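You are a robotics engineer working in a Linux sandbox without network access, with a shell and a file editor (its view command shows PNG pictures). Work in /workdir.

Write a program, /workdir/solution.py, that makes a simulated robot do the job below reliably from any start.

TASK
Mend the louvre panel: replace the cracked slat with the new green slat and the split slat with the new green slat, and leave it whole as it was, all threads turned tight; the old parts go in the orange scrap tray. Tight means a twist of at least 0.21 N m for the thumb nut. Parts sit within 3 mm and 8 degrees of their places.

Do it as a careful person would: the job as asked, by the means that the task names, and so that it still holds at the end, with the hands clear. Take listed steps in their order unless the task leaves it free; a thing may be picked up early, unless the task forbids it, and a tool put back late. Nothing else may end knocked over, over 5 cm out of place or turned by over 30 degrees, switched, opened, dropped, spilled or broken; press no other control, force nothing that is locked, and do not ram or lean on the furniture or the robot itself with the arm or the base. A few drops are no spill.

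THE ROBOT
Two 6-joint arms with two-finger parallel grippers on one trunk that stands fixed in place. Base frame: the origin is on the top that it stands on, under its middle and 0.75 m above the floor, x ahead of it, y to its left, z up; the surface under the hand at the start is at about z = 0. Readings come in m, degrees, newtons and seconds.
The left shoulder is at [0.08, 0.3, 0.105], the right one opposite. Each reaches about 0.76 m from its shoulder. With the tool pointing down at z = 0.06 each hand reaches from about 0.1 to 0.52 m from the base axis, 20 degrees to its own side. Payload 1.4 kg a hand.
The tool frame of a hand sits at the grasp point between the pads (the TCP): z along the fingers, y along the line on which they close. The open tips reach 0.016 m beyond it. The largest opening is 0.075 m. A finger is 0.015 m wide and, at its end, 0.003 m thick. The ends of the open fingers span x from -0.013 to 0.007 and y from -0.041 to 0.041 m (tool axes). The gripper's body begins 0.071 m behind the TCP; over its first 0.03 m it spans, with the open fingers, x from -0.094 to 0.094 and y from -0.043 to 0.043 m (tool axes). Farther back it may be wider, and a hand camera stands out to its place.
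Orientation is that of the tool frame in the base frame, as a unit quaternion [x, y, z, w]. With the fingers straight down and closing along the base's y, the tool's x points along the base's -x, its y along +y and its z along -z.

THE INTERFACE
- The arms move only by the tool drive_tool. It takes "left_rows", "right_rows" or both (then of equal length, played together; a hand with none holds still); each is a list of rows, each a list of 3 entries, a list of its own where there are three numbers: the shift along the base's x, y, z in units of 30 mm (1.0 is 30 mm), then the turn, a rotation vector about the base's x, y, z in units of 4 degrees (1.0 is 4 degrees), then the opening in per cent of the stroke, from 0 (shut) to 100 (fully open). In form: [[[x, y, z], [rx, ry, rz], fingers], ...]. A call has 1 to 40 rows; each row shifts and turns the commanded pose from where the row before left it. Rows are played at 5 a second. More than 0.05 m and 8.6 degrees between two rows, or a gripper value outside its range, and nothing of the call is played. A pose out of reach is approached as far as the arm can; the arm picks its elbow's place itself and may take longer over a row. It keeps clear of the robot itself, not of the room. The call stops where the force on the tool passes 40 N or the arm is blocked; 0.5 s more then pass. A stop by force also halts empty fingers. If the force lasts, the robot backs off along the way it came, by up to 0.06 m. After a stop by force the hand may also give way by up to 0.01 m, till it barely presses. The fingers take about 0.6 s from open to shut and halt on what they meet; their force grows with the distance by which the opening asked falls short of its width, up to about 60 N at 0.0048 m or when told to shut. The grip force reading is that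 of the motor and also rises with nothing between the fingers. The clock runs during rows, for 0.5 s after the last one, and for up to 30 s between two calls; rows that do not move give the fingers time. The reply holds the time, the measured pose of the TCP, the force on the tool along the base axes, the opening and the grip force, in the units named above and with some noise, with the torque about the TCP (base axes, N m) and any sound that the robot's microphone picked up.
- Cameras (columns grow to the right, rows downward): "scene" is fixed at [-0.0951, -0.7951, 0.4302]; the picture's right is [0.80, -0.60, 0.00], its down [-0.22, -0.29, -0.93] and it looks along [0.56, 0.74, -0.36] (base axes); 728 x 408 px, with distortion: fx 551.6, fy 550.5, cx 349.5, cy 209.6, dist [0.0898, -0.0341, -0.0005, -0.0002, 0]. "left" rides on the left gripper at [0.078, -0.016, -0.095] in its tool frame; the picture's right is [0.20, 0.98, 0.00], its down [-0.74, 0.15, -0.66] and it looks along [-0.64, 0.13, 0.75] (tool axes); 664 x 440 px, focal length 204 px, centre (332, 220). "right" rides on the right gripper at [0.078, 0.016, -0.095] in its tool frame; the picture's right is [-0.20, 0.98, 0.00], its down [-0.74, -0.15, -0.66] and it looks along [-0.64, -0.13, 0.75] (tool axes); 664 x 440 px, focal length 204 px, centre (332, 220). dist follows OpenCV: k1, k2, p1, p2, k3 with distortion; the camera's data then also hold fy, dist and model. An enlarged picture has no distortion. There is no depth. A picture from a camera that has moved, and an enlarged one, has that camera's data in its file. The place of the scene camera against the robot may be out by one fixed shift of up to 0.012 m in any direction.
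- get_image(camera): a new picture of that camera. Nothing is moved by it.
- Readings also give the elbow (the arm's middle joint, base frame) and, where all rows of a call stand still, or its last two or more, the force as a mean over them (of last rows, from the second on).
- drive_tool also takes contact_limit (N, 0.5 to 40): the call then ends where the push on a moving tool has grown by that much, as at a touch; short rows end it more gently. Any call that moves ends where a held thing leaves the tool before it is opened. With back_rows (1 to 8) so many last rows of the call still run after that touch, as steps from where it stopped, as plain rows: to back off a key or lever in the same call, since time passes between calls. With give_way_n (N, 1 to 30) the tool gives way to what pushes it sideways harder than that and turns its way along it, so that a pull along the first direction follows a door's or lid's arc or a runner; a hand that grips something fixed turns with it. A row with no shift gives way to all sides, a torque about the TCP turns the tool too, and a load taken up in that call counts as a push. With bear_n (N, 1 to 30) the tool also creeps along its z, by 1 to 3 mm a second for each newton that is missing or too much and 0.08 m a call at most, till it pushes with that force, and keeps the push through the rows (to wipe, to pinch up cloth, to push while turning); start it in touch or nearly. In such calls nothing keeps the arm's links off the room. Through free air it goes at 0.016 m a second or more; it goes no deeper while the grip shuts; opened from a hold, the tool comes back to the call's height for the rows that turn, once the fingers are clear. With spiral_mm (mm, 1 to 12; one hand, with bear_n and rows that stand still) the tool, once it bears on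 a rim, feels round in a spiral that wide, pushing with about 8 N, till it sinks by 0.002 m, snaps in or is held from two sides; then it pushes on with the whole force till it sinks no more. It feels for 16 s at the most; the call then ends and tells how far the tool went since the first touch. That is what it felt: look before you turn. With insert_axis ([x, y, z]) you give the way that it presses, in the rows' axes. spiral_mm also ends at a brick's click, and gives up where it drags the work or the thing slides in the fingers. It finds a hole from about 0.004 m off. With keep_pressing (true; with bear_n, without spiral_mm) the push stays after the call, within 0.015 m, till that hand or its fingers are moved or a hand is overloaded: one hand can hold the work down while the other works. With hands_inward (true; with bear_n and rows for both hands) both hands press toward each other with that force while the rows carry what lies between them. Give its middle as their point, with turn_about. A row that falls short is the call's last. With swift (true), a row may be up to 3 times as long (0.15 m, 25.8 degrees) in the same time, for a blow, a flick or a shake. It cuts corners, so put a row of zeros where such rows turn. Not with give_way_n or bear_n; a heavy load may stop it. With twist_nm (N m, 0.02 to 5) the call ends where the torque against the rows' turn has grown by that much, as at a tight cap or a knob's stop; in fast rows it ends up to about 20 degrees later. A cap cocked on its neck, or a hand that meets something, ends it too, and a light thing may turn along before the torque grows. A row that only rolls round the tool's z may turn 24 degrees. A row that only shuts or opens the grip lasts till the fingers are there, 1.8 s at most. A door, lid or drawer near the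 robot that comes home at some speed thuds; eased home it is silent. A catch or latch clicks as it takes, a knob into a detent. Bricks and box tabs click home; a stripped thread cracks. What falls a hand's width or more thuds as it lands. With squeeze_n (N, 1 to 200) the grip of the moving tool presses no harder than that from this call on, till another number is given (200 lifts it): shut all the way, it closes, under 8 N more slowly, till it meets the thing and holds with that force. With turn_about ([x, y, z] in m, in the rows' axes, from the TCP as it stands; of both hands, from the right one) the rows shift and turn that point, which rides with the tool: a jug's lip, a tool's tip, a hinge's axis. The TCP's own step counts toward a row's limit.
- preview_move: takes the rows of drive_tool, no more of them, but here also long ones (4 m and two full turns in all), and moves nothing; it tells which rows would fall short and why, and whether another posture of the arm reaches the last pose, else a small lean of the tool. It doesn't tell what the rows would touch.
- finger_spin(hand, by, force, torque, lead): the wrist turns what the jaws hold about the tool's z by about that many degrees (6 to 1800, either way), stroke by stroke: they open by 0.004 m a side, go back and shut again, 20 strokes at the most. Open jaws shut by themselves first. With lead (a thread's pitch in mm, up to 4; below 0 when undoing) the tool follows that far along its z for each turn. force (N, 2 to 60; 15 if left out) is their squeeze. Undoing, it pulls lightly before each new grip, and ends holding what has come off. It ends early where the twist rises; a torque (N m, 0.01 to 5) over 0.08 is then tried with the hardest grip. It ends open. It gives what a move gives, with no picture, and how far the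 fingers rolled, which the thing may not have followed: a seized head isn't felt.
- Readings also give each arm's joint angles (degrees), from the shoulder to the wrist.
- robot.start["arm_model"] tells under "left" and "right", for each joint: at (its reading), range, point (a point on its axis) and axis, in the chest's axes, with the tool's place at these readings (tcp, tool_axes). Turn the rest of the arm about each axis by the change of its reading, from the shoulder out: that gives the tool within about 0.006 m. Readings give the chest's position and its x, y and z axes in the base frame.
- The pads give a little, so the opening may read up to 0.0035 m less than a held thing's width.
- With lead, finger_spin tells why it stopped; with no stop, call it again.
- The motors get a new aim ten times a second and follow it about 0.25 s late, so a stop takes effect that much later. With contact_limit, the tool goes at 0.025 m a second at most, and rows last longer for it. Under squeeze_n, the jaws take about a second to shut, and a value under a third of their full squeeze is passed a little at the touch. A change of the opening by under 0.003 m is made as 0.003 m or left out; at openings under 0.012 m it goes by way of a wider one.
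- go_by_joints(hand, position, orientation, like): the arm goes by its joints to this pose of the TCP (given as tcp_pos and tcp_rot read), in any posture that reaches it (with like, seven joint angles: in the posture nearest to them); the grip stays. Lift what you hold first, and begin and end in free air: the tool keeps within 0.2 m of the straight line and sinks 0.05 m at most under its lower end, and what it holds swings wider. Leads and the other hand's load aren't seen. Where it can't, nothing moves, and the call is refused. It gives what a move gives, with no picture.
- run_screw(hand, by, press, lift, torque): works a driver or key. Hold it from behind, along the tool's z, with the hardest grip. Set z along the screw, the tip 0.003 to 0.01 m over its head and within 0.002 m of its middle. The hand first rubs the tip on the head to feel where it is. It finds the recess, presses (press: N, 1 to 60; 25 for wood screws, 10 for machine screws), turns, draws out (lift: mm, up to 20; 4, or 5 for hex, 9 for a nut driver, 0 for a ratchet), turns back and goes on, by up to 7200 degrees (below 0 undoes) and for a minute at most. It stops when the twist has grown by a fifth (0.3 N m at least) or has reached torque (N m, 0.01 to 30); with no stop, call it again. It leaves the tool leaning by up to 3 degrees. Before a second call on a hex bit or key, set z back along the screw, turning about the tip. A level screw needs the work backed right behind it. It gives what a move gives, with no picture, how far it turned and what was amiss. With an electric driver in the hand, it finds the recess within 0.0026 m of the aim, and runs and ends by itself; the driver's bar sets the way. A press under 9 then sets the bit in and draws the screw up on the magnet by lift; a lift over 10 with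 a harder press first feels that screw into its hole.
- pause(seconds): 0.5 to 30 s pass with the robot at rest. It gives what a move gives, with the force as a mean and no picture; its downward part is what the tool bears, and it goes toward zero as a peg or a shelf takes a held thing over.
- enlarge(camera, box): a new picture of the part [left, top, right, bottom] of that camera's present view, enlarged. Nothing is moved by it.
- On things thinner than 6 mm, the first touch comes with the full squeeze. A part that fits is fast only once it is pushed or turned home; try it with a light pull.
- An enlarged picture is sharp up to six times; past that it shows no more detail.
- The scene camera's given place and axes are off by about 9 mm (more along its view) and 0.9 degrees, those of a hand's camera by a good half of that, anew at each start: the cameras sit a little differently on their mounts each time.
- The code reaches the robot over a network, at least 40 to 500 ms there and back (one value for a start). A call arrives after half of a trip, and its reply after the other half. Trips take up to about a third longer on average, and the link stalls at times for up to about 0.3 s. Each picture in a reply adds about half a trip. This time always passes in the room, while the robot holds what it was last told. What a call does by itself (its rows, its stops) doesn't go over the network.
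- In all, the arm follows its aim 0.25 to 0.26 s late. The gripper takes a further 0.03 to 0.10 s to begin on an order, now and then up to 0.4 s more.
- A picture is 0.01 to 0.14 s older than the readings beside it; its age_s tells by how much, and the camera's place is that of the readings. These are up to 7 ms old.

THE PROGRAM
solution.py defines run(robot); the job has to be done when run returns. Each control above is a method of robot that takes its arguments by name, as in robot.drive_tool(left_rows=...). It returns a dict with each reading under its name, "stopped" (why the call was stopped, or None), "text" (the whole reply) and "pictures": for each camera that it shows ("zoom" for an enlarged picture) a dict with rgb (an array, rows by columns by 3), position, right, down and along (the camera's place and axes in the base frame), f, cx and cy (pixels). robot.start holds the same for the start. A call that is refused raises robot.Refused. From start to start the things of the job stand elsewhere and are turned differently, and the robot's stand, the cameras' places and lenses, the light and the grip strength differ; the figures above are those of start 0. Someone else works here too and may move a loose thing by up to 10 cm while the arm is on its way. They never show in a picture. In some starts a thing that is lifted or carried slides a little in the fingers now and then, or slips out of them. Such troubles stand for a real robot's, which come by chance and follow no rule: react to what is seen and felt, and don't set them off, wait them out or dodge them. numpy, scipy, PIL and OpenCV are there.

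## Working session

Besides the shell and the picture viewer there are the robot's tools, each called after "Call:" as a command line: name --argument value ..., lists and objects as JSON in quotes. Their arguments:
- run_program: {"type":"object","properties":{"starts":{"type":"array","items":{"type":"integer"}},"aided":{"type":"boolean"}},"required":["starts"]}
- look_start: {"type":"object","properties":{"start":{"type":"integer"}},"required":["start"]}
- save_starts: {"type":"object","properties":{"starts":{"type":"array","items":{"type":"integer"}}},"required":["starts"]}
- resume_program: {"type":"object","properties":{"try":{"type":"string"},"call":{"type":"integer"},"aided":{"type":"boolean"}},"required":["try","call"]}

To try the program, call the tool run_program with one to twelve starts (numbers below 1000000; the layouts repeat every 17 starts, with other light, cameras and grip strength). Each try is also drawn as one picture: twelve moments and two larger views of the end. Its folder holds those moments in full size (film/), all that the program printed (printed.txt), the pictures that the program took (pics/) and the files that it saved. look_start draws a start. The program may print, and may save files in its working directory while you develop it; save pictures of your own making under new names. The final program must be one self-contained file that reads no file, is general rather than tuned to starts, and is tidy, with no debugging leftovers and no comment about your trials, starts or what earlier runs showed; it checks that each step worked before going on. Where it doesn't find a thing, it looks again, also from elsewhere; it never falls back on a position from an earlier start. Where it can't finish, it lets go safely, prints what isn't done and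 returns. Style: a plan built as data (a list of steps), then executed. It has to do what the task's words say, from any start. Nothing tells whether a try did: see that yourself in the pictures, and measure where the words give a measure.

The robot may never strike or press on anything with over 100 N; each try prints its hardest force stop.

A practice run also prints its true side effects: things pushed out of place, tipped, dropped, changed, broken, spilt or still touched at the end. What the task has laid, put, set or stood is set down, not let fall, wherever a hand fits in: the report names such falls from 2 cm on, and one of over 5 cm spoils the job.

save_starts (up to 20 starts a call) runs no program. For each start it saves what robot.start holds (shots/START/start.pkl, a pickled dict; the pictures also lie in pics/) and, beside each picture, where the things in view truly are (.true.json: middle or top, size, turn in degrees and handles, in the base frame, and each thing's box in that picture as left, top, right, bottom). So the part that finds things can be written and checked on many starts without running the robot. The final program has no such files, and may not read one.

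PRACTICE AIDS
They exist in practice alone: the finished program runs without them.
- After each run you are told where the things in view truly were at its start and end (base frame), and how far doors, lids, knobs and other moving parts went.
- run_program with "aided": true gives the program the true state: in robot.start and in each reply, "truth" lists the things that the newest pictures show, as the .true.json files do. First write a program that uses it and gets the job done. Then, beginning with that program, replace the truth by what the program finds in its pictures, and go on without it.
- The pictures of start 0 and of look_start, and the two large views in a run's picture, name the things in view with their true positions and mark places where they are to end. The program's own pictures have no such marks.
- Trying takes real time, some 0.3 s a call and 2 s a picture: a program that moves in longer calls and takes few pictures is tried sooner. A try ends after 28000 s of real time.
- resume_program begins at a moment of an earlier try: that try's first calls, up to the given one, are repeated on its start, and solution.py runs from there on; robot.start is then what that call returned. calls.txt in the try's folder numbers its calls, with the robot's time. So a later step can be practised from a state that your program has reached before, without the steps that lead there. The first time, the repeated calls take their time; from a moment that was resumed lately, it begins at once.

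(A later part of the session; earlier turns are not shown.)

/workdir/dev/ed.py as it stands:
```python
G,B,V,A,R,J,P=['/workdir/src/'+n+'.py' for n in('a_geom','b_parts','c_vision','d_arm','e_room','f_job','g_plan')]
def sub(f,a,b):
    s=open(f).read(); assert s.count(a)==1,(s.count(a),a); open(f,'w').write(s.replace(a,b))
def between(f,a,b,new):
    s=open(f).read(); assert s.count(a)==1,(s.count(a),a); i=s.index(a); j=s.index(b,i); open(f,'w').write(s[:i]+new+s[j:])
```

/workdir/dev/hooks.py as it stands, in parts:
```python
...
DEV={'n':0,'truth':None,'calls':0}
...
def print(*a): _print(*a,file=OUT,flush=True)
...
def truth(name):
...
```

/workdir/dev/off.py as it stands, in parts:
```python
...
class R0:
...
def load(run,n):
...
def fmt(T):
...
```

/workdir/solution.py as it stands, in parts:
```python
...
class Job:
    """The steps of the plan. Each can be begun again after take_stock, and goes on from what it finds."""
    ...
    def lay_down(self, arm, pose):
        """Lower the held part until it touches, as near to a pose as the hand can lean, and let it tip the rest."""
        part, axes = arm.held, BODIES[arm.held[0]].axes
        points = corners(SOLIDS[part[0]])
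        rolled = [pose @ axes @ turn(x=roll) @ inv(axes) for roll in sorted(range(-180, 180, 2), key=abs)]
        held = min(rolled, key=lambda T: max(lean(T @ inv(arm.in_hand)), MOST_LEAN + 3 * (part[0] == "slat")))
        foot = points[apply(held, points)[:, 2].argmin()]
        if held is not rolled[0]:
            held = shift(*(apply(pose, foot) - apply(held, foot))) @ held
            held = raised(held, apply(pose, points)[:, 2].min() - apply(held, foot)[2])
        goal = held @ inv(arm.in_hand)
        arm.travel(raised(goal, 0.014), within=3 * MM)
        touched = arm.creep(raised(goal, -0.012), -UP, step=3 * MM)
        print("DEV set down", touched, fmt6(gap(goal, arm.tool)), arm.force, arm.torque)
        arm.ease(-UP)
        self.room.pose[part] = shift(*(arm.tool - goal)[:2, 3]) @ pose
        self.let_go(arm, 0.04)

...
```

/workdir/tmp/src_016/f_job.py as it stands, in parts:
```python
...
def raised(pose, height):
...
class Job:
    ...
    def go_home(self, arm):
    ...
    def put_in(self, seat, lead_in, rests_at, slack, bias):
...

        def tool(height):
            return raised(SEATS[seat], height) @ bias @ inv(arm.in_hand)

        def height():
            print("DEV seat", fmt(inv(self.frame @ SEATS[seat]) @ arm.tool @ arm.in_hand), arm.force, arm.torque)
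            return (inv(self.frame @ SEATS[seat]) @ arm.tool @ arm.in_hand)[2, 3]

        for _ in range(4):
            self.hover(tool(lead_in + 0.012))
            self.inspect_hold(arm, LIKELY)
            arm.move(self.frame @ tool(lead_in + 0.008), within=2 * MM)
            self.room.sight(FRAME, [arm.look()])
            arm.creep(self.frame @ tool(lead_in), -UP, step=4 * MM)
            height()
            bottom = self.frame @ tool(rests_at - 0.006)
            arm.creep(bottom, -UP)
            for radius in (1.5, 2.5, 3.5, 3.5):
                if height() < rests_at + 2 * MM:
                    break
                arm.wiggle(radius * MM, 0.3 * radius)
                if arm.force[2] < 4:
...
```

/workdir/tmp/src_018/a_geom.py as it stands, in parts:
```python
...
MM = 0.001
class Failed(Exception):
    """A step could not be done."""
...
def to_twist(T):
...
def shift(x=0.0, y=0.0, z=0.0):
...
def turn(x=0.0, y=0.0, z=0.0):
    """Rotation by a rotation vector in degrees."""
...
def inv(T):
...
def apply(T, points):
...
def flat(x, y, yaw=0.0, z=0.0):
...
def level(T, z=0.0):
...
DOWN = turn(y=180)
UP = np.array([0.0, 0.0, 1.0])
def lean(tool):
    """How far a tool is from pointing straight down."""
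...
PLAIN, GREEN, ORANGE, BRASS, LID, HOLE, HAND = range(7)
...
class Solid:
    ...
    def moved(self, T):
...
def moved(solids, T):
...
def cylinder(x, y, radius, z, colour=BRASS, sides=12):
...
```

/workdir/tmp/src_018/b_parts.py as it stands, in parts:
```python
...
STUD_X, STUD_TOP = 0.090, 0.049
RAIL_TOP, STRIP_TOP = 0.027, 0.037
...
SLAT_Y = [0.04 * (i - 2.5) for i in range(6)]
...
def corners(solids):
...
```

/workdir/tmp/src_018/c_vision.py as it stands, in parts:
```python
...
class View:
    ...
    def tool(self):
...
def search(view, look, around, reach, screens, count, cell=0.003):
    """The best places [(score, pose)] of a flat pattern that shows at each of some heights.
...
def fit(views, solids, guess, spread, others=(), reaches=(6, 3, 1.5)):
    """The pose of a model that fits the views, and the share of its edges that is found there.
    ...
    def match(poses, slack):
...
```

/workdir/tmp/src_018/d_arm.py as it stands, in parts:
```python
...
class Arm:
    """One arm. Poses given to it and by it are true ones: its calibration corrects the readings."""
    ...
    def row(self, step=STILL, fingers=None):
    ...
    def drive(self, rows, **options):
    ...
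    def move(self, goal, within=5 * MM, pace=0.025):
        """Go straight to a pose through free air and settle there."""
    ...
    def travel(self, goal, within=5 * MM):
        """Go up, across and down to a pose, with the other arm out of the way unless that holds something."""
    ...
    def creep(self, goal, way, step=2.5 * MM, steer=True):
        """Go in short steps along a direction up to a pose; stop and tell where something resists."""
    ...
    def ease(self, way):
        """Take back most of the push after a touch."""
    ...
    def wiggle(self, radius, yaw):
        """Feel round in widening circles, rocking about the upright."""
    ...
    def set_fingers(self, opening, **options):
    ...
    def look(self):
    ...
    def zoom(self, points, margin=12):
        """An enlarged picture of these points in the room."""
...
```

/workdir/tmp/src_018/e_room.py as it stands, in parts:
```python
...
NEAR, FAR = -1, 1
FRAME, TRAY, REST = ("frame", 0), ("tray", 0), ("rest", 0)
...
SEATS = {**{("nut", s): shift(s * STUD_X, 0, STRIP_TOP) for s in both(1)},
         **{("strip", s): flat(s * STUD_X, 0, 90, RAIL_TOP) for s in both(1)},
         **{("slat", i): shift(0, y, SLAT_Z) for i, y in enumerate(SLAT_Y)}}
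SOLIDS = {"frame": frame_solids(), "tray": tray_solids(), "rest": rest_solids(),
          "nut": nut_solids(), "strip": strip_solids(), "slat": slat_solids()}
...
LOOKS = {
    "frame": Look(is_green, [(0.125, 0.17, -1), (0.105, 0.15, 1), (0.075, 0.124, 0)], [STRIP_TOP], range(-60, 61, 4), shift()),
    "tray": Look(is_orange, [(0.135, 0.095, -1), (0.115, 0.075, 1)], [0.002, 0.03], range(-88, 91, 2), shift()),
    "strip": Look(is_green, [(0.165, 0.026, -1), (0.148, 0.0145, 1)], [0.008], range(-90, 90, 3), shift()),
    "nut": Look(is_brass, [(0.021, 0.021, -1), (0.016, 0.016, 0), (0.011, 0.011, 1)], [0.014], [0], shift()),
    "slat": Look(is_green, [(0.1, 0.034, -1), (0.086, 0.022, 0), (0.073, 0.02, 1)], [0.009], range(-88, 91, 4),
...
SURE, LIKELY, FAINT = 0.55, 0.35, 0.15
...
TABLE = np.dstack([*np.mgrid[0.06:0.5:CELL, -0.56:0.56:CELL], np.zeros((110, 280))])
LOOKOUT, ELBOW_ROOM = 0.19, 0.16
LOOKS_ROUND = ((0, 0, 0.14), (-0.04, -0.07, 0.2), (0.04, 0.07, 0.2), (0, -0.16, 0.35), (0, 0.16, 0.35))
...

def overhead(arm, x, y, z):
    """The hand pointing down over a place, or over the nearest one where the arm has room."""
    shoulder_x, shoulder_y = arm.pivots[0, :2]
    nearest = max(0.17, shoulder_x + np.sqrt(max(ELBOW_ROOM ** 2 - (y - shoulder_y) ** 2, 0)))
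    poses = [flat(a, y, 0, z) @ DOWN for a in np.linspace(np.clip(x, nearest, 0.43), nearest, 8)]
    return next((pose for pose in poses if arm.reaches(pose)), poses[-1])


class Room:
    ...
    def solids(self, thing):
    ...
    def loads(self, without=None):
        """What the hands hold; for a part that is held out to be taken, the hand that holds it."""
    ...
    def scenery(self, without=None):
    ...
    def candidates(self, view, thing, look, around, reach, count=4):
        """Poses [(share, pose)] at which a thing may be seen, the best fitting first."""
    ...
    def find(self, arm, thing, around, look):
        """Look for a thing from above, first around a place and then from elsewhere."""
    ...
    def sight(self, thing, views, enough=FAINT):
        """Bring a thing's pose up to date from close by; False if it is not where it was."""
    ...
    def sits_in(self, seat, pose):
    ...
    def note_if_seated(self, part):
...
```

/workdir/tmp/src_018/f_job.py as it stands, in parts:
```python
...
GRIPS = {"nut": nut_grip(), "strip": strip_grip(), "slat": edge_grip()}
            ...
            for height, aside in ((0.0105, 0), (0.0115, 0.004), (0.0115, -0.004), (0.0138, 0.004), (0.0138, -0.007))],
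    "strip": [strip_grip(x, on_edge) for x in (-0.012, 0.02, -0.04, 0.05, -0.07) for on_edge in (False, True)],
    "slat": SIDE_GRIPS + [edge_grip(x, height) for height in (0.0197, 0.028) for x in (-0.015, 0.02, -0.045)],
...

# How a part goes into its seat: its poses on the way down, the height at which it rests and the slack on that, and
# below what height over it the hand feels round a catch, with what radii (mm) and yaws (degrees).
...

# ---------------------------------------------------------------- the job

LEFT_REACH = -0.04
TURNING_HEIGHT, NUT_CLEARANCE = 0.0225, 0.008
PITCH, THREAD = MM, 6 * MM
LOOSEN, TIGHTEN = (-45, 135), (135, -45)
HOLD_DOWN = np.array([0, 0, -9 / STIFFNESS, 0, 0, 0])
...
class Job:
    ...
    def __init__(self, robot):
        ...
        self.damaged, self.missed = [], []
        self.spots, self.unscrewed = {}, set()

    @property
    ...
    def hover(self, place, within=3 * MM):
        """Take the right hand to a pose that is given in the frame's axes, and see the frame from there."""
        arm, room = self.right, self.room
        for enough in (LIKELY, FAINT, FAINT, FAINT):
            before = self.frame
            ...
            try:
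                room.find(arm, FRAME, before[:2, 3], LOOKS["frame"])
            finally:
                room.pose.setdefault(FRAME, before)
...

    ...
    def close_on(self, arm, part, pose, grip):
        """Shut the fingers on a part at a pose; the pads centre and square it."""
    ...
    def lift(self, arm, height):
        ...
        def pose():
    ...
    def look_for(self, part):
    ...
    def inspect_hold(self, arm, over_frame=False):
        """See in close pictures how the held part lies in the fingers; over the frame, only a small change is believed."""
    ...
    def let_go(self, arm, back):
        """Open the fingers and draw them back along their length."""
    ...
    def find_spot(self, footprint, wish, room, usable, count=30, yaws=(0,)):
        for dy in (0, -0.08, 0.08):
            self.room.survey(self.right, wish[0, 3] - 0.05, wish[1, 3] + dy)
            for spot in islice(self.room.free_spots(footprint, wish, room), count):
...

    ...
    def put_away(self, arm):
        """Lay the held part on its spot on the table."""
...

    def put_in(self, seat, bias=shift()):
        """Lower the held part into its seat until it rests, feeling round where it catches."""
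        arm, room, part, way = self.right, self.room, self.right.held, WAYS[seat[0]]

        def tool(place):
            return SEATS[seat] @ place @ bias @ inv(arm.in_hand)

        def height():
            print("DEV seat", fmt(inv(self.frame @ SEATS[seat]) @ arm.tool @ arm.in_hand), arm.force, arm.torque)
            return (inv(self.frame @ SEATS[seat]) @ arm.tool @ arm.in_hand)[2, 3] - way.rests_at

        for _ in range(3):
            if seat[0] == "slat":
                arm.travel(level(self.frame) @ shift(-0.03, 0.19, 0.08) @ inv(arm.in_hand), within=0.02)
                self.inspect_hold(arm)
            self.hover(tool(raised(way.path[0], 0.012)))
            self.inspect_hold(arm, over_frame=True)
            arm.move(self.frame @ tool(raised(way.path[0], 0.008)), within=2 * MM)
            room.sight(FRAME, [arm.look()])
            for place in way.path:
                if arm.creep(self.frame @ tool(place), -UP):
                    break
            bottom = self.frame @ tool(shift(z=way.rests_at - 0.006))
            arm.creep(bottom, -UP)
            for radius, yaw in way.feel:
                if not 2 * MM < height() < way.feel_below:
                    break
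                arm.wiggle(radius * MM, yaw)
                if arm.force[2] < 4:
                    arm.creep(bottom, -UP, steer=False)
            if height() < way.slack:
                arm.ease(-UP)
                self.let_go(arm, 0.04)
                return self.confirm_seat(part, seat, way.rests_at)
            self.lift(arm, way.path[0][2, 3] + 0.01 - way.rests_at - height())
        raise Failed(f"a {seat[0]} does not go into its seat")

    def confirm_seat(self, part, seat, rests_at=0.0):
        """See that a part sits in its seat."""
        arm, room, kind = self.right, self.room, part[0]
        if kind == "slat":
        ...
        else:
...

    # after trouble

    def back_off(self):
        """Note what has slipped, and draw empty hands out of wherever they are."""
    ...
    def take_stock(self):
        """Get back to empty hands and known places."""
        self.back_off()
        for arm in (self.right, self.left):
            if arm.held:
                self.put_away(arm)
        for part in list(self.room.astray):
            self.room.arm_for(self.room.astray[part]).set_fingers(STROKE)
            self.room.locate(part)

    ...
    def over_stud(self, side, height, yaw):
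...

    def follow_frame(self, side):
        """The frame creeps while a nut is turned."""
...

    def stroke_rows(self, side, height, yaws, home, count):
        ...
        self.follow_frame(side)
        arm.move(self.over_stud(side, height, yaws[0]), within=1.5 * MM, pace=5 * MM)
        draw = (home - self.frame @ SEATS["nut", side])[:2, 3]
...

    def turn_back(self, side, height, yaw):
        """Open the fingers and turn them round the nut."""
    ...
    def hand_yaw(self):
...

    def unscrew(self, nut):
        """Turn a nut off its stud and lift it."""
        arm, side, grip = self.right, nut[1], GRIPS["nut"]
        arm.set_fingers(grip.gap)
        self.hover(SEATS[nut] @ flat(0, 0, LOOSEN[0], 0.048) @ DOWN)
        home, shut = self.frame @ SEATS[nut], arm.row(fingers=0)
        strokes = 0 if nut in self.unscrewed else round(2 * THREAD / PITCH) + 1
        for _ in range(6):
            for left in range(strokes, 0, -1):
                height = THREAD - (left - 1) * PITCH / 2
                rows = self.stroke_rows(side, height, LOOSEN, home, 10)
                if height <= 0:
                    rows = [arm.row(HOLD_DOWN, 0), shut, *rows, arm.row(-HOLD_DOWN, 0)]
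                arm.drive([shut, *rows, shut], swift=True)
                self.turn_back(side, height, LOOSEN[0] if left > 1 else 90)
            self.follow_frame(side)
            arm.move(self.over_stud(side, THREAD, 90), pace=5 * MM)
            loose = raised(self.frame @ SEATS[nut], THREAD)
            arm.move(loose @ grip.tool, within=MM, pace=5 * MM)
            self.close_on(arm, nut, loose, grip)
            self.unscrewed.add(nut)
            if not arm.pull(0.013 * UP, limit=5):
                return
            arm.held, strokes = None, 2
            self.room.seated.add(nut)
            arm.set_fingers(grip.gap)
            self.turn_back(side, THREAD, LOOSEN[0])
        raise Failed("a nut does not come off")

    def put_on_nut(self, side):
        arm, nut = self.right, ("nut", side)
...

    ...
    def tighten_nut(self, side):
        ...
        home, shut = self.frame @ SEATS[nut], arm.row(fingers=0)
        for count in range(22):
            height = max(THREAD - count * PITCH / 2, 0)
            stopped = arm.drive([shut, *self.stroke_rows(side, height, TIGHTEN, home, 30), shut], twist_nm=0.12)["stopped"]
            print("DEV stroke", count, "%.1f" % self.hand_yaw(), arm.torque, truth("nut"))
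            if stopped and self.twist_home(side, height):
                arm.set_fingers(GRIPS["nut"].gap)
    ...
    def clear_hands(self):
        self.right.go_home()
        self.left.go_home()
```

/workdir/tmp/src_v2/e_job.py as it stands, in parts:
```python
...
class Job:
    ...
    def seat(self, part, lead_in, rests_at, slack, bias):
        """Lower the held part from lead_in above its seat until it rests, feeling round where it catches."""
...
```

```bash
cd /workdir && python3 - <<'E'
import re,glob,numpy as np
for kind in('nut:',):
  for f in sorted(glob.glob('runs/01[67]_start*/out.txt')):
    step=''; d={}
    for l in open(f):
        if l.startswith('=== step'): step=l.split(':')[0][9:]
        m=re.match(r'   fit \[\d+\] (\d+) .* (\S+)$',l)
        if m and int(m.group(1))>40 and 'nut' in step and 'put on' not in step: d.setdefault(step[:2],[]).append(float(m.group(2)))
    print(f[5:16],{k:(len(v),min(v)) for k,v in d.items()})
E
cat dev/dry.py
```

```text
016_start20 {'4 ': (15, 0.24), '5 ': (15, 0.56), '17': (15, 0.01), '19': (14, 0.53)}
016_start21 {'4 ': (15, 0.36), '5 ': (15, 0.56), '17': (14, 0.44), '19': (14, 0.58)}
016_start22 {'4 ': (15, 0.42), '5 ': (15, 0.56), '17': (14, 0.49), '19': (14, 0.57)}
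016_start23 {'4 ': (15, 0.42), '5 ': (15, 0.49), '17': (14, 0.57), '19': (14, 0.54)}
016_start25 {'4 ': (15, 0.51), '5 ': (15, 0.52), '17': (14, 0.46), '19': (14, 0.45)}
016_start26 {'4 ': (15, 0.47), '5 ': (15, 0.54), '17': (14, 0.49), '19': (14, 0.41)}
016_start27 {'4 ': (15, 0.42), '5 ': (15, 0.56), '17': (14, 0.45), '19': (14, 0.58)}
016_start28 {'4 ': (15, 0.39), '5 ': (15, 0.51), '17': (14, 0.45), '19': (14, 0.53)}
016_start29 {'4 ': (15, 0.53), '5 ': (15, 0.54)}
016_start30 {'4 ': (15, 0.48), '5 ': (15, 0.63), '17': (14, 0.5), '19': (14, 0.58)}
016_start31 {'4 ': (15, 0.43), '5 ': (15, 0.57), '17': (14, 0.44), '19': (14, 0.36)}
016_start33 {'4 ': (15, 0.54), '5 ': (15, 0.6), '17': (15, 0.02), '19': (14, 0.44)}
017_start34 {'4 ': (15, 0.42), '5 ': (15, 0.55), '15': (14, 0.52), '17': (14, 0.27)}
017_start35 {'4 ': (15, 0.49), '5 ': (15, 0.6)}
017_start36 {'4 ': (15, 0.52), '5 ': (15, 0.55), '15': (14, 0.47), '17': (14, 0.25)}
017_start37 {'4 ': (15, 0.51), '5 ': (15, 0.58), '15': (14, 0.46), '17': (14, 0.48)}
017_start38 {'4 ': (15, 0.26), '5 ': (15, 0.41)}
017_start39 {'4 ': (15, 0.48), '5 ': (15, 0.51), '15': (14, 0.6), '17': (14, 0.55)}
017_start40 {'4 ': (15, 0.29), '5 ': (15, 0.54), '15': (14, 0.43), '17': (14, 0.52)}
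017_start41 {'4 ': (15, 0.42), '5 ': (15, 0.58)}
017_start42 {'4 ': (15, 0.39), '5 ': (15, 0.63), '15': (14, 0.46), '17': (14, 0.5)}
017_start43 {'4 ': (15, 0.2), '5 ': (15, 0.11)}
017_start44 {'4 ': (15, 0.52), '5 ': (15, 0.56), '15': (14, 0.48), '17': (14, 0.6)}
017_start46 {'4 ': (15, 0.39), '5 ': (15, 0.57)}
"""dry run of solution.py against a fake robot (catches plain programming errors only)"""
import os,sys,pickle,numpy as np
from scipy.spatial.transform import Rotation as Ro
os.makedirs('/workdir/tmp/dry',exist_ok=True); os.chdir('/workdir/tmp/dry')
G={'__name__':'sol'}; exec(compile(open('/workdir/solution.py').read(),'/workdir/solution.py','exec'),G)
class Fake:
    class Refused(Exception): pass
    def __init__(s):
        s.start=pickle.load(open('/workdir/shots/0/start.pkl','rb')); s.arms={k:G['Arm'](s,k) for k in('left','right')}; s.t=0; s.n=0
    def reply(s,stopped=None):
        r={'text':'','stopped':stopped,'clock':s.t,'pictures':{}}
        for k,a in s.arms.items():
            r[k+'_tcp_pos']=list(a.read[:3,3]); r[k+'_tcp_rot']=list(Ro.from_matrix(a.read[:3,:3]).as_quat())
            r[k+'_joint angles']=list(np.degrees(np.insert(a.joints,2,0))); r[k+'_opening']=a.opening; r[k+'_ft_force']=[0,0,0]; r[k+'_torque']=[0,0,.4 if s.tight else 0]; r[k+'_grasp_force']=0
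        return r
    tight=False
    def drive_tool(s,left_rows=None,right_rows=None,**o):
        for k,rows in(('left',left_rows),('right',right_rows)):
            if not rows: continue
            a=s.arms[k]; assert 1<=len(rows)<=40,len(rows)
            for p,r,f in rows:
                m=3 if o.get('swift') else 1
                assert np.linalg.norm(p)*.03<=.05*m and (np.linalg.norm(r)*4<=8.6*m) and 0<=f<=100,(p,r,f)
                T=a.read.copy(); T[:3,3]+=np.array(p)*.03; T[:3,:3]=Ro.from_rotvec(np.radians(4)*np.array(r)).as_matrix()@T[:3,:3]
                a.joints,got=a.solve(T); a.read=T if G['distance'](T,got)<.001 else got; s.t+=.2
                if f>0: a.opening=f*.075/100; a.pre=a.opening; s.tight=False
                else: a.opening={1:0,22:.009,16:.005,60:.042,52:.042}.get(round(a.pre*1000),.0275)
        s.t+=.7
        if 'twist_nm' in o: s.tight=True; return s.reply('twist')
        return s.reply()
    def pic(s,k):
        a=s.arms[k]; C=a.read@a.mount; p=dict(s.start['pictures'][k]); p.update(position=C[:3,3],right=C[:3,0],down=C[:3,1],along=C[:3,2]); return p
    def get_image(s,camera): r=s.reply(); r['pictures']={camera:s.pic(camera)}; return r
    def enlarge(s,camera,box): r=s.reply(); r['pictures']={'zoom':s.pic(camera)}; return r
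    def pause(s,seconds): return s.reply()
    def finger_spin(s,**k): s.tight=True; return s.reply('twist')
flat=G['flat']; real_fit=G['fit']; real_c=G['Room'].candidates
def fit(views,solids,guess,*a,**k):
    if np.random.rand()<.1: real_fit(views,solids,guess,*a,**k)
    return guess,.9
G['fit']=fit
def cand(self,view,thing,look,around,reach,count=4):
    real_c(self,view,thing,look,around,reach,count)
    P={('frame',0):flat(.354,-.163,7),('tray',0):flat(.326,.365,-2),('slat','new 0'):flat(.318,.15,-14,.03),('slat','new 1'):flat(.333,.21,-14,.03)}
    return [(.9,P.get(thing,self.pose.get(thing)))]
G['Room'].candidates=cand
def find_tray(self):
    try: real_t(self)
    except G['Failed']: pass
    self.pose['tray',0]=flat(.326,.365,-2)
real_t=G['Room'].find_tray; G['Room'].find_tray=find_tray
real_m=G['Arm'].calibrate_mount
G['Arm'].calibrate_mount=lambda s:(s.look(),True)[1]
G['is_bare0']=G['is_bare']; G['is_bare']=lambda c:G['is_bare0'](c)|True
fd=G['Job'].find_damage
def find_damage(job):
    try: fd(job)
    except G['Failed']: pass
    job.damaged=[('slat',4),('slat',1)]
G['PLAN'][:]=[(n,find_damage if f is fd else f,*a) for n,f,*a in G['PLAN']]
def seek(views,solids,tell,guesses,spread,others):
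    if np.random.rand()<.1: real_seek(views,solids,tell,guesses[:1],spread,others)
    g=guesses[np.random.randint(len(guesses)) if np.random.rand()<.5 else 0]
    z=G['apply'](g,G['corners'](solids))[:,2].min(); onf=abs(g[0,3]-.354)<.1 and abs(g[1,3]+.163)<.15
    return G['raised'](g,-z+.04*onf),.9,.05
real_seek=G['seek']; G['seek']=seek
def gone():
    for a in f.arms.values(): a.pre=.001
G['DEV']['dry']=gone
if len(sys.argv)>1: G['DROP'].update(rng=np.random.default_rng(int(sys.argv[1])),on=True); G['DROP_P']=.9
f=Fake(); G['run'](f); print('dry run ended, clock',f.t)
```

```bash
cd /workdir && cat > dev/t24.py <<'E'
exec(open('/workdir/dev/off.py').read())
import os
rng=np.random.default_rng(0)
for run in sorted(glob.glob('runs/017_start*')):
    run=os.path.basename(run); k=0
    for f in sorted(glob.glob(f'runs/{run}/v*.pkl')):
        d=pickle.load(open(f,'rb'))
        if d['side']!='right' or FRAME not in d['pose']: continue
        p=np.array(d['pic']['position']); F=d['pose'][FRAME]
        if p[1]-F[1,3]<0.13 or p[2]<0.19: continue
        v=load(run,int(f[-8:-4])); 
        if lean(v.tool)>20: continue
        room=v.room; room.pose.pop(FRAME); room.left=Arm(R0(0),'left')
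        c=room.candidates(v,FRAME,LOOKS['frame'],F[:2,3]+rng.normal(size=2)*.05,0.14)
        print(run,v.n,v.arm.held,fmt(inv(F)@v.tool@DOWN),[('%.2f'%s,fmt(inv(F)@q)) for s,q in c[:1]],len(c)); k+=1
        if k>=3: break
E
timeout 550 python3 dev/t24.py | cut -c1-170
```

```text
017_start34 330 None [-134.0 243.7 190.8 | 7.37 -4.29 -7.47] [('0.76', '[1.3 3.3 -1.0 | 1.13 -0.36 -0.10]')] 1
017_start34 455 None [-135.8 244.2 193.6 | 6.98 -3.90 -6.88] [('0.68', '[1.9 3.1 0.6 | 0.90 -0.18 0.11]')] 1
017_start34 497 None [-146.8 228.5 115.2 | 0.44 -0.54 -7.56] [('0.05', '[-14.3 38.9 1.6 | -1.23 0.99 -1.37]')] 3
017_start35 295 None [-201.7 196.5 189.8 | 5.67 -2.30 0.62] [('0.76', '[1.1 0.6 1.0 | 0.42 0.15 -0.13]')] 1
017_start35 456 None [-200.0 196.9 192.9 | 6.44 -2.29 1.82] [('0.08', '[-7.8 -28.6 5.0 | 2.74 -2.01 2.73]')] 4
017_start35 478 None [-54.6 199.3 118.4 | 1.16 -1.10 1.32] [('0.69', '[3.0 0.1 2.2 | 0.71 -0.81 -0.02]')] 1
017_start36 293 None [-163.1 203.8 187.9 | 5.63 -2.19 -2.68] [('0.77', '[-0.1 2.6 -1.2 | 1.16 0.44 -0.19]')] 1
017_start36 453 None [-166.5 204.1 196.0 | 5.92 -2.11 -2.32] [('0.77', '[1.1 2.2 -0.7 | 1.05 0.17 -0.02]')] 1
017_start36 520 None [-81.9 231.1 117.2 | 0.75 -0.72 -2.87] [('0.80', '[3.0 0.1 1.9 | 1.14 -0.67 -0.33]')] 1
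017_start37 336 None [-165.4 224.1 192.8 | 6.62 -3.38 2.35] [('0.08', '[-5.5 -85.1 2.3 | 1.33 -1.45 -0.27]')] 4
017_start37 466 None [-166.7 220.9 193.8 | 7.33 -3.12 2.76] [('0.85', '[0.9 0.4 0.5 | 0.22 0.28 0.21]')] 1
017_start38 380 None [-193.9 167.0 195.5 | 3.50 -1.04 9.46] [('0.10', '[-24.9 60.0 2.1 | 3.94 -2.02 -3.23]')] 4
017_start38 457 None [-31.9 276.6 115.5 | -0.09 -0.23 9.56] [('0.04', '[0.3 25.3 0.5 | -0.82 0.25 -0.86]')] 2
017_start38 458 None [-31.8 276.4 115.3 | -0.11 -0.21 9.54] [('0.00', '[-11.0 20.5 11.3 | -3.05 1.29 -4.42]')] 1
017_start39 27 None [-50.0 90.3 139.6 | 0.31 0.13 0.06] [('0.82', '[-0.1 1.1 0.1 | 0.19 0.10 -0.01]')] 1
017_start39 343 None [-187.4 168.3 191.8 | 5.11 -1.33 9.85] [('0.72', '[0.4 2.9 -0.1 | 0.46 0.12 -0.24]')] 2
017_start39 448 None [-18.9 150.4 115.9 | -0.12 0.06 10.12] [('0.75', '[0.2 0.1 0.4 | 0.11 0.31 -0.21]')] 1
017_start40 331 None [-201.8 182.6 191.5 | 8.65 -1.34 5.01] [('0.12', '[-13.0 22.2 1.5 | 2.16 -1.76 4.31]')] 4
017_start40 375 None [-113.3 206.6 116.0 | 0.73 -0.16 5.38] [('0.73', '[-1.4 -0.7 -1.1 | 0.50 0.38 -0.05]')] 1
017_start40 376 None [-113.3 206.6 116.0 | 0.73 -0.16 5.38] [] 0
017_start41 328 None [-196.8 193.7 191.7 | 9.11 -3.83 11.93] [('0.13', '[-20.7 -29.7 8.2 | 4.50 -1.45 1.21]')] 4
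017_start41 352 None [-154.8 212.8 118.7 | 0.59 -0.06 12.37] [('0.06', '[-18.1 -83.7 7.0 | 2.60 -0.55 -2.02]')] 4
017_start41 353 None [-154.8 212.8 118.7 | 0.58 -0.05 12.38] [] 0
017_start42 307 None [-180.4 189.3 190.8 | 6.16 -1.48 2.73] [('0.72', '[-0.7 2.7 0.2 | 0.41 0.63 0.06]')] 1
017_start42 593 None [-180.5 192.5 194.2 | 7.05 -1.98 2.43] [('0.06', '[-17.9 32.8 4.8 | 1.05 -2.76 2.49]')] 4
017_start43 316 None [-144.9 221.9 194.3 | 5.04 -3.06 -10.88] [('0.66', '[2.7 3.3 5.4 | 0.63 -1.02 -0.24]')] 1
017_start44 27 None [-49.7 90.3 139.9 | 0.20 0.06 0.16] [('0.94', '[-0.4 0.2 0.1 | -0.04 0.17 0.02]')] 1
017_start44 294 None [-166.2 164.9 192.9 | 7.03 -1.18 13.30] [('0.83', '[-0.3 0.3 0.6 | 0.06 0.61 -0.37]')] 1
017_start44 474 None [-168.8 161.0 193.6 | 7.43 -0.82 13.44] [('0.87', '[0.4 0.8 -0.3 | 0.14 0.29 -0.11]')] 1
017_start46 323 None [-180.3 191.0 189.4 | 8.16 -2.35 2.32] [('0.10', '[-12.3 -61.0 -0.0 | 4.64 -0.03 2.71]')] 4
017_start46 485 None [-180.2 193.0 194.1 | 8.83 -2.51 1.91] [('0.09', '[-13.3 32.6 6.5 | 1.13 -1.81 2.10]')] 4
```

```bash
cd /workdir && cat > dev/t25.py <<'E'
exec(open('/workdir/dev/off.py').read())
import os
rng=np.random.default_rng(0)
L0=LOOKS['frame']
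looks={'old':L0,'two':L0._replace(heights=[0.002,STRIP_TOP]),'full':L0._replace(heights=[0.002,STRIP_TOP],patches=[(0.125,0.17,-1),(0.105,0.15,1),(0.085,0.13,0)]),
 'thin':L0._replace(heights=[0.002,0.027],patches=[(0.12,0.165,-1),(0.105,0.15,1),(0.09,0.135,0)])}
res={k:[] for k in looks}; kinds=[]; keep=[]
for run in sorted(glob.glob('runs/017_start*')):
    run=os.path.basename(run); k=0
    for f in sorted(glob.glob(f'runs/{run}/v*.pkl')):
        d=pickle.load(open(f,'rb'))
        if d['side']!='right' or FRAME not in d['pose'] or d['pic']['f']>230: continue
        p=np.array(d['pic']['position']); F=d['pose'][FRAME]
        if p[2]<0.2 or not -0.1<p[1]-F[1,3]<0.27: continue
        v=load(run,int(f[-8:-4])); 
        if lean(v.tool)>20: continue
        room=v.room; room.pose.pop(FRAME); room.left=Arm(R0(0),'left'); ar=F[:2,3]+rng.normal(size=2)*.04
        kinds.append(p[1]-F[1,3]>0.13); keep.append((run,v.n))
        for n,l in looks.items():
            s,q=search(v,l,ar,0.14,room.loads(),1)[0]; e=to_twist(inv(F)@q); res[n].append((s,e[0]*1e3,e[1]*1e3,np.degrees(e[5])))
        k+=1
        if k>=8: break
kinds=np.array(kinds); pickle.dump(keep,open('tmp/frameviews.pkl','wb'))
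for n,r in res.items():
    r=np.array(r)
    for side in(True,False):
        q=r[kinds==side]; print(n,side,len(q),'score',np.percentile(q[:,0],[5,50]).round(2),'err50',np.median(abs(q[:,1:]),0).round(1),'err90',np.percentile(abs(q[:,1:]),90,0).round(1),'ok',np.mean((abs(q[:,1:])<(10,10,4)).all(1)).round(2))
E
timeout 570 python3 dev/t25.py | cut -c1-170
```

```text
old True 28 score [0.5  0.55] err50 [15.9  7.2  2.1] err90 [20.4 16.4  2.8] ok 0.21
old False 53 score [0.42 0.52] err50 [8.4 1.7 1.4] err90 [19.6  3.8  2. ] ok 0.57
two True 28 score [0.46 0.52] err50 [3.1 2.8 1.6] err90 [ 5.8 15.6  3.1] ok 0.75
two False 53 score [0.41 0.56] err50 [1.6 1.8 1.4] err90 [4.6 4.  2. ] ok 1.0
full True 28 score [0.41 0.46] err50 [3.1 3.1 1.7] err90 [ 6.2 26.   2.8] ok 0.75
full False 53 score [0.39 0.54] err50 [1.4 2.  1.4] err90 [6.6 4.3 2. ] ok 1.0
thin True 28 score [0.47 0.52] err50 [2.3 3.8 1.6] err90 [ 4.5 25.5  2.6] ok 0.75
thin False 53 score [0.34 0.43] err50 [2.1 5.  1.5] err90 [6.5 9.9 2.3] ok 0.87
```

```bash
cd /workdir && cat > dev/t26.py <<'E'
exec(open('/workdir/dev/off.py').read())
import os
L0=LOOKS['frame']; L1=L0._replace(heights=[0.002,STRIP_TOP])
runs=sorted(glob.glob('runs/017_start*'))[int(sys.argv[1])::2]
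for run in runs:
    run=os.path.basename(run); done=set()
    for f in sorted(glob.glob(f'runs/{run}/v*.pkl'))[:40]:
        d=pickle.load(open(f,'rb'))
        if d['side'] in done or d['pic']['f']>230 or d['pic']['position'][2]<0.22 or np.any(d['errors']): continue
        done.add(d['side']); v=load(run,int(f[-8:-4])); room=v.room; room.left=Arm(R0(0),'left'); arm=v.arm
        around=(0.34,-0.17) if d['side']=='right' else d['pose'][FRAME][:2,3]; out=[]
        for L in(L0,L1):
            s=[]
            for wrist in ((0, 0), (4, 0), (-4, 0), (0, 4), (0, -4), (4, 4), (4, -4), (-4, 4), (-4, -4)):
                arm.errors[3:5]=np.radians(wrist); s+=[a for a,_ in room.candidates(v,FRAME,L,around,0.2,count=1)] or [0]
            out.append('%.2f n%d'%(max(s),sum(a>LIKELY for a in s)))
        print(run,d['side'],out,flush=True)
E
(OMP_NUM_THREADS=1 timeout 570 python3 dev/t26.py 0 > tmp/o0.txt &  OMP_NUM_THREADS=1 timeout 570 python3 dev/t26.py 1 > tmp/o1.txt; wait); cat tmp/o0.txt tmp/o1.txt
```

```text
017_start34 right ['0.86 n9', '0.86 n9']
017_start34 left ['0.79 n8', '0.79 n9']
017_start36 right ['0.84 n9', '0.84 n8']
017_start36 left ['0.90 n7', '0.90 n8']
017_start38 right ['0.78 n9', '0.78 n9']
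017_start38 left ['0.96 n5', '0.96 n8']
017_start40 right ['0.84 n9', '0.84 n9']
017_start40 left ['0.63 n6', '0.63 n5']
017_start42 right ['0.94 n9', '0.94 n9']
017_start42 left ['0.83 n5', '0.83 n6']
017_start44 right ['0.80 n9', '0.80 n9']
017_start44 left ['0.92 n6', '0.92 n4']
017_start35 right ['0.91 n9', '0.91 n9']
017_start35 left ['0.55 n5', '0.55 n7']
017_start37 right ['0.90 n6', '0.90 n5']
017_start37 left ['0.82 n3', '0.82 n5']
017_start39 right ['0.82 n8', '0.82 n8']
017_start39 left ['0.89 n8', '0.89 n8']
017_start41 right ['0.83 n9', '0.83 n9']
017_start41 left ['0.79 n7', '0.79 n9']
017_start43 right ['0.66 n9', '0.66 n9']
017_start43 left ['0.88 n4', '0.86 n5']
017_start46 right ['0.90 n9', '0.90 n9']
017_start46 left ['0.93 n6', '0.93 n7']
```

```bash
cd /workdir && cat > tmp/e1.py <<'E'
exec(open('/workdir/dev/ed.py').read())
sub(R,'''(0.075, 0.124, 0)], [STRIP_TOP], range(-60, 61, 4), shift()),''','''(0.075, 0.124, 0)], [0.002, STRIP_TOP],
                  range(-60, 61, 4), shift()),''')
between(R,'def overhead(','    poses = [flat(a, y','''def overhead(arm, x, y, z):
    """The hand pointing down over a place, or over the nearest one where it and its load keep clear of the arm."""
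    shoulder_x, shoulder_y = arm.pivots[0, :2]
    load = np.linalg.norm(apply(arm.in_hand, corners(SOLIDS[arm.held[0]])), axis=1).max() if arm.held else 0
    room = ELBOW_ROOM + max(load, 0.07)
    nearest = max(0.17, shoulder_x + np.sqrt(max(room ** 2 - (y - shoulder_y) ** 2, 0)))
''')
sub(R,'LOOKOUT, ELBOW_ROOM = 0.19, 0.16','LOOKOUT, ELBOW_ROOM = 0.19, 0.09')
sub(J,'for x in (-0.012, 0.02, -0.04, 0.05, -0.07) for on_edge','for x in (-0.012, 0.02, -0.04, 0.05, -0.07, 0.085, -0.1, 0.12)\n              for on_edge')
between(J,'# How a part goes into its seat','\n\n# ---------------------------------------------------------------- the job','''# How a part goes into its seat: its poses on the way down; the height at which it rests and the slack on that; below
# what height over it the hand feels round a catch, with what radii (mm) and yaws (degrees); and how far aside it is
# aimed in further attempts (mm). A slat goes between the rails one end after the other.
Way = namedtuple("Way", "path rests_at slack feel_below feel aside")
SLAT_PATH = [shift(x * MM, 0, z * MM) @ turn(y=-tip) for x, z, tip in ((1.5, 32, 4), (1.5, 26.5, 4), (-1.5, 20, 4), (-1.5, 17, 0))]
WAYS = {
    "nut": Way([shift(z=0.014)], 6 * MM, 2.5 * MM, 0.02, [(2, 0), (3, 0), (3.5, 0), (4.5, 0)], (0, 1.2)),
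    "strip": Way([shift(z=0.024)], 0, 2.5 * MM, 0.03, [(1.5, 2), (2, 3), (2.5, 4), (3, 4)], (0.7, 0)),
    "slat": Way(SLAT_PATH, 0, 6 * MM, 0.018, [(1.5, 0.5), (2.5, 1), (3.5, 1.5), (3.5, 2)], (1, 0)),
}
''')
sub(J,'''        self.spots, self.unscrewed = {}, set()
''','''        self.spots = {}
        self.half_turns_on = dict.fromkeys((NEAR, FAR), HALF_TURNS)
''')
sub(J,'PITCH, THREAD = MM, 6 * MM\n','PITCH, THREAD, HALF_TURNS = MM, 6 * MM, 13\n')
between(J,'        for enough in (LIKELY, FAINT, FAINT, FAINT):','            try:\n                room.find(arm, FRAME','''        for _ in range(4):
            before = self.frame
            arm.travel(level(before) @ place, within)
            if room.sight(FRAME, [arm.look()]):
                return
            self.spots.clear()
''')
sub(J,'''        for dy in (0, -0.08, 0.08):
            self.room.survey''','''        self.left.go_home()
        for dy in (0, -0.08, 0.08):
            self.room.survey''')
between(J,'    def put_in(self, seat','    # after trouble','''    def put_in(self, seat, bias=shift()):
        """Get the held part into its seat and let it go there."""
        arm, part, way = self.right, self.right.held, WAYS[seat[0]]
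        for side in (0, -1, 1, 0):
            height = self.lower_into(seat, bias @ shift(*np.multiply(way.aside, side * MM)))
            if height < way.slack:
                arm.ease(-UP)
                self.let_go(arm, 0.04)
                return self.confirm_seat(part, seat)
            self.lift(arm, way.path[0][2, 3] + 0.01 - way.rests_at - height)
        raise Failed(f"a {seat[0]} does not go into its seat")

    def lower_into(self, seat, bias):
        """Lower the held part until it rests, feeling round where it catches; return how high over its seat that is."""
        arm, way = self.right, WAYS[seat[0]]

        def tool(place):
            return SEATS[seat] @ place @ bias @ inv(arm.in_hand)

        def height():
            print("DEV seat", fmt(inv(self.frame @ SEATS[seat]) @ arm.tool @ arm.in_hand), arm.force, arm.torque)
            return (inv(self.frame @ SEATS[seat]) @ arm.tool @ arm.in_hand)[2, 3] - way.rests_at

        if seat[0] == "slat":
            arm.travel(level(self.frame) @ shift(-0.03, 0.19, 0.08) @ inv(arm.in_hand), within=0.02)
            self.inspect_hold(arm)
        self.hover(tool(raised(way.path[0], 0.012)))
        self.inspect_hold(arm, over_frame=True)
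        arm.move(self.frame @ tool(raised(way.path[0], 0.008)), within=2 * MM)
        self.room.sight(FRAME, [arm.look()])
        for place in way.path:
            if arm.creep(self.frame @ tool(place), -UP):
                break
        bottom = self.frame @ tool(shift(z=way.rests_at - 0.006))
        arm.creep(bottom, -UP)
        for radius, yaw in way.feel:
            if not 2 * MM < height() < way.feel_below:
                break
            arm.wiggle(radius * MM, yaw)
            if arm.force[2] < 4:
                arm.creep(bottom, -UP, steer=False)
        return height()

    def confirm_seat(self, part, seat):
        """See that a part sits in its seat; where one view leaves a doubt, look from elsewhere."""
        arm, room, kind = self.right, self.room, part[0]
        for aside in (0, 0.02):
            if kind == "slat":
                room.pose.pop(part, None)
                room.seated.add(seat)
                self.hover(flat(0.065 - aside, SLAT_Y[seat[1]] + 0.02 + aside, 0, 0.1) @ DOWN, within=0.01)
                room.seated.remove(seat)
            else:
                arm.move(raised(arm.tool, aside))
                room.sight(FRAME, [arm.look()])
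            room.pose[part] = raised(self.frame @ SEATS[seat], WAYS[kind].rests_at)
            view = arm.plain_view if kind == "strip" else arm.zoom(apply(room.pose[part], corners(SOLIDS[kind])))
            pose, share = fit([view], SOLIDS[kind], room.pose[part], (2, 2, 1, 1, 0.5, 1), room.scenery(part))
            print("DEV confirm", part, fmt(inv(room.pose[part]) @ pose), "%.2f" % share)
            if share > (SURE if kind == "slat" else FAINT) and room.sits_in(seat, pose):
                room.pose[part] = pose
                return room.note_if_seated(part)
        self.look_for(part)
        if seat not in room.seated:
            raise Failed(f"a {kind} does not sit in its seat")

''')
sub(J,'''        self.back_off()
        for arm in (self.right, self.left):
            if arm.held:
                self.put_away(arm)
        for part''','''        self.back_off()
        self.spots.clear()
        for arm in (self.right, self.left):
            if arm.held:
                self.put_away(arm)
        for part''')
between(J,'    def follow_frame(','        arm.move(self.over_stud(side, height, yaws[0])','''    def nut_height(self, side):
        return max(THREAD - self.half_turns_on[side] * PITCH / 2, 0)

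    def follow_frame(self, side):
        """The frame creeps while a nut is turned; tell whether it is still there, flat on the table."""
        screen = cylinder(side * STUD_X, 0, 0.016, (STRIP_TOP, 0.06), HAND).moved(self.frame)
        pose, share = fit([self.right.look()], self.room.solids(FRAME), level(self.frame), (5, 5, 3, 1, 1, 3),
                          [screen] + self.room.loads())
        if share > FAINT:
            self.room.pose[FRAME] = pose
        return share > FAINT / 3 and (pose @ SEATS["nut", side])[2, 3] < STRIP_TOP + 0.005

    def stroke_rows(self, side, height, yaws, home, count):
        """Go to the nut; return the rows that turn it, drawing the frame back toward home."""
        arm = self.right
        if not self.follow_frame(side):
            raise Failed("the frame has moved from under the hand")
''')
between(J,'    def unscrew(','    def put_on_nut(','''    def unscrew(self, nut):
        """Turn a nut off its stud and lift it. The frame is held down through the nut while that is still tight."""
        arm, side, grip = self.right, nut[1], GRIPS["nut"]
        arm.set_fingers(grip.gap)
        self.hover(SEATS[nut] @ flat(0, 0, LOOSEN[0], 0.048) @ DOWN)
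        home, shut = self.frame @ SEATS[nut], arm.row(fingers=0)
        while self.half_turns_on[side] > 0:
            height = self.nut_height(side)
            rows = self.stroke_rows(side, height, LOOSEN, home, 10)
            if self.half_turns_on[side] >= HALF_TURNS:
                rows = [arm.row(HOLD_DOWN, 0), shut, *rows, arm.row(-HOLD_DOWN, 0)]
            arm.drive([shut, *rows, shut], swift=True, **({"twist_nm": 0.15} if self.half_turns_on[side] <= 3 else {}))
            self.half_turns_on[side] -= 1
            self.turn_back(side, self.nut_height(side), LOOSEN[0] if self.half_turns_on[side] else 90)
        self.follow_frame(side)
        arm.move(self.over_stud(side, THREAD, 90), pace=5 * MM)
        loose = raised(self.frame @ SEATS[nut], THREAD)
        arm.move(loose @ grip.tool, within=MM, pace=5 * MM)
        self.close_on(arm, nut, loose, grip)
        arm.move(raised(arm.tool, 0.013), pace=4 * MM)
        if not self.follow_frame(side):
            arm.move(loose @ grip.tool, pace=3 * MM)
            self.let_go(arm, 0.03)
            self.room.seated.add(nut)
            self.half_turns_on[side] = 3
            raise Failed("a nut is not yet off its thread")

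''')
between(J,'        for count in range(22):\n            height = max(THREAD','            if stopped and self.twist_home','''        for _ in range(HALF_TURNS + 9):
            height = self.nut_height(side)
            stopped = arm.drive([shut, *self.stroke_rows(side, height, TIGHTEN, home, 30), shut], twist_nm=0.12)["stopped"]
            self.half_turns_on[side] += 1
            print("DEV stroke", self.half_turns_on[side], "%.1f" % self.hand_yaw(), arm.torque, truth("nut"))
''')
E
python3 tmp/e1.py && sed -n '/def tighten_nut/,/def take_off/p' src/f_job.py
```

```text
    def tighten_nut(self, side):
        arm, nut = self.right, ("nut", side)
        arm.set_fingers(GRIPS["nut"].gap)
        self.hover(SEATS[nut] @ flat(0, 0, TIGHTEN[0], 0.055) @ DOWN)
        home, shut = self.frame @ SEATS[nut], arm.row(fingers=0)
        for _ in range(HALF_TURNS + 9):
            height = self.nut_height(side)
            stopped = arm.drive([shut, *self.stroke_rows(side, height, TIGHTEN, home, 30), shut], twist_nm=0.12)["stopped"]
            self.half_turns_on[side] += 1
            print("DEV stroke", self.half_turns_on[side], "%.1f" % self.hand_yaw(), arm.torque, truth("nut"))
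            if stopped and self.twist_home(side, height):
                arm.set_fingers(GRIPS["nut"].gap)
                arm.pull(0.04 * UP)
                return
            self.turn_back(side, height, TIGHTEN[0])
        raise Failed("a nut does not get tight")

    # strips and slats

    def take_off(self, part):
```

```bash
cd /workdir && cat > dev/short.py <<'E'
# practice only: leave out some loosening strokes, to try the check that the nut is off
_turn_back=Job.turn_back
def _tb(self,side,height,yaw):
    st=self.right.robot.start; k=int(abs(st['left_tcp_pos'][0])*1e4+abs(st['right_tcp_pos'][2])*1e4)%4
    if DEV['step'] in(4,5) and self.half_turns_on[side]==6 and k==(side+1)//2:
        self.half_turns_on[side]=3; print('SHORT'); _print('short',side)
    return _turn_back(self,side,height,yaw)
Job.turn_back=_tb
E
cat > mk.py <<'E'
"""mk.py [run call] [last=N] [extra.py]: build a development solution.py;  mk.py final: the finished one"""
import sys,glob,base64,ast,re
a=sys.argv[1:]; s=''.join(open(f).read() for f in sorted(glob.glob('src/*.py')))
if a==['final']:
    s=''.join(l for l in s.splitlines(True) if not l.strip().startswith('print("DEV'))
    assert 'DEV' not in s
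else:
    last=[x for x in a if x.startswith('last=')]; extra=[x for x in a if x.endswith('.py')]; a=[x for x in a if x not in last+extra]
    res=(int(a[1]),base64.b64encode(open(f'runs/{a[0]}/state_{int(a[1]):04d}.pkl','rb').read()).decode()) if a else None
    s+='\n'+open('dev/hooks.py').read()+''.join(open(f).read() for f in extra)+f'RESUME={res!r}\nLAST={last[0][5:] if last else None}\n'+open('dev/run.py').read()
ast.parse(s); open('solution.py','w').write(s)
E
python3 - <<'E'
exec(open('/workdir/dev/ed.py').read())
sub(J,'''        touched = arm.creep(raised(goal, -0.012), -UP, step=3 * MM)
        print("DEV set down", touched, fmt6''','''        arm.creep(raised(goal, -0.012), -UP, step=3 * MM)
        print("DEV set down", fmt6''')
E
python3 mk.py dev/drops.py dev/short.py && (timeout 500 python3 dev/dry.py 3 | tail -25)
```

```text
4 a nut slipped out of the fingers 125
4 a nut lies where the fingers cannot get at it 139
4 a nut lies where the fingers cannot get at it 151
4 a nut lies where the fingers cannot get at it 165
4 a nut lies where the fingers cannot get at it 177
4 a nut lies where the fingers cannot get at it 191
FAILED take off the near nut
dry run ended, clock 236.39999999999642
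```

```bash
cd /workdir && grep -E "located|DROPPED" tmp/dry/out.txt | head -3; (timeout 560 python3 dev/dry.py 5 | tail -25)
```

```text
DROPPED ('nut', -1) [247.2 -137.7 57.0 | 0.00 0.00 7.00] in frame [-102.9 38.1 57.0 | -0.00 -0.00 -0.00] #124
  located ('nut', -1) [247.2 -137.7 -0.0 | -0.00 -0.00 -143.00] in frame [-102.9 38.1 -0.0 | -0.00 -0.00 -150.00] []
  located ('nut', -1) [247.2 -137.7 0.0 | -0.00 -0.00 -143.00] in frame [-102.9 38.1 0.0 | -0.00 -0.00 -150.00] []
4 a nut slipped out of the fingers 119
6 a strip slipped out of the fingers 268
7 a strip slipped out of the fingers 333
8 a slat slipped out of the fingers 446
10 a slat slipped out of the fingers 574
10 a slat slipped out of the fingers 698
13 a strip slipped out of the fingers 847
15 a nut slipped out of the fingers 978
17 a nut slipped out of the fingers 1071
dry run ended, clock 1413.6000000001218
```

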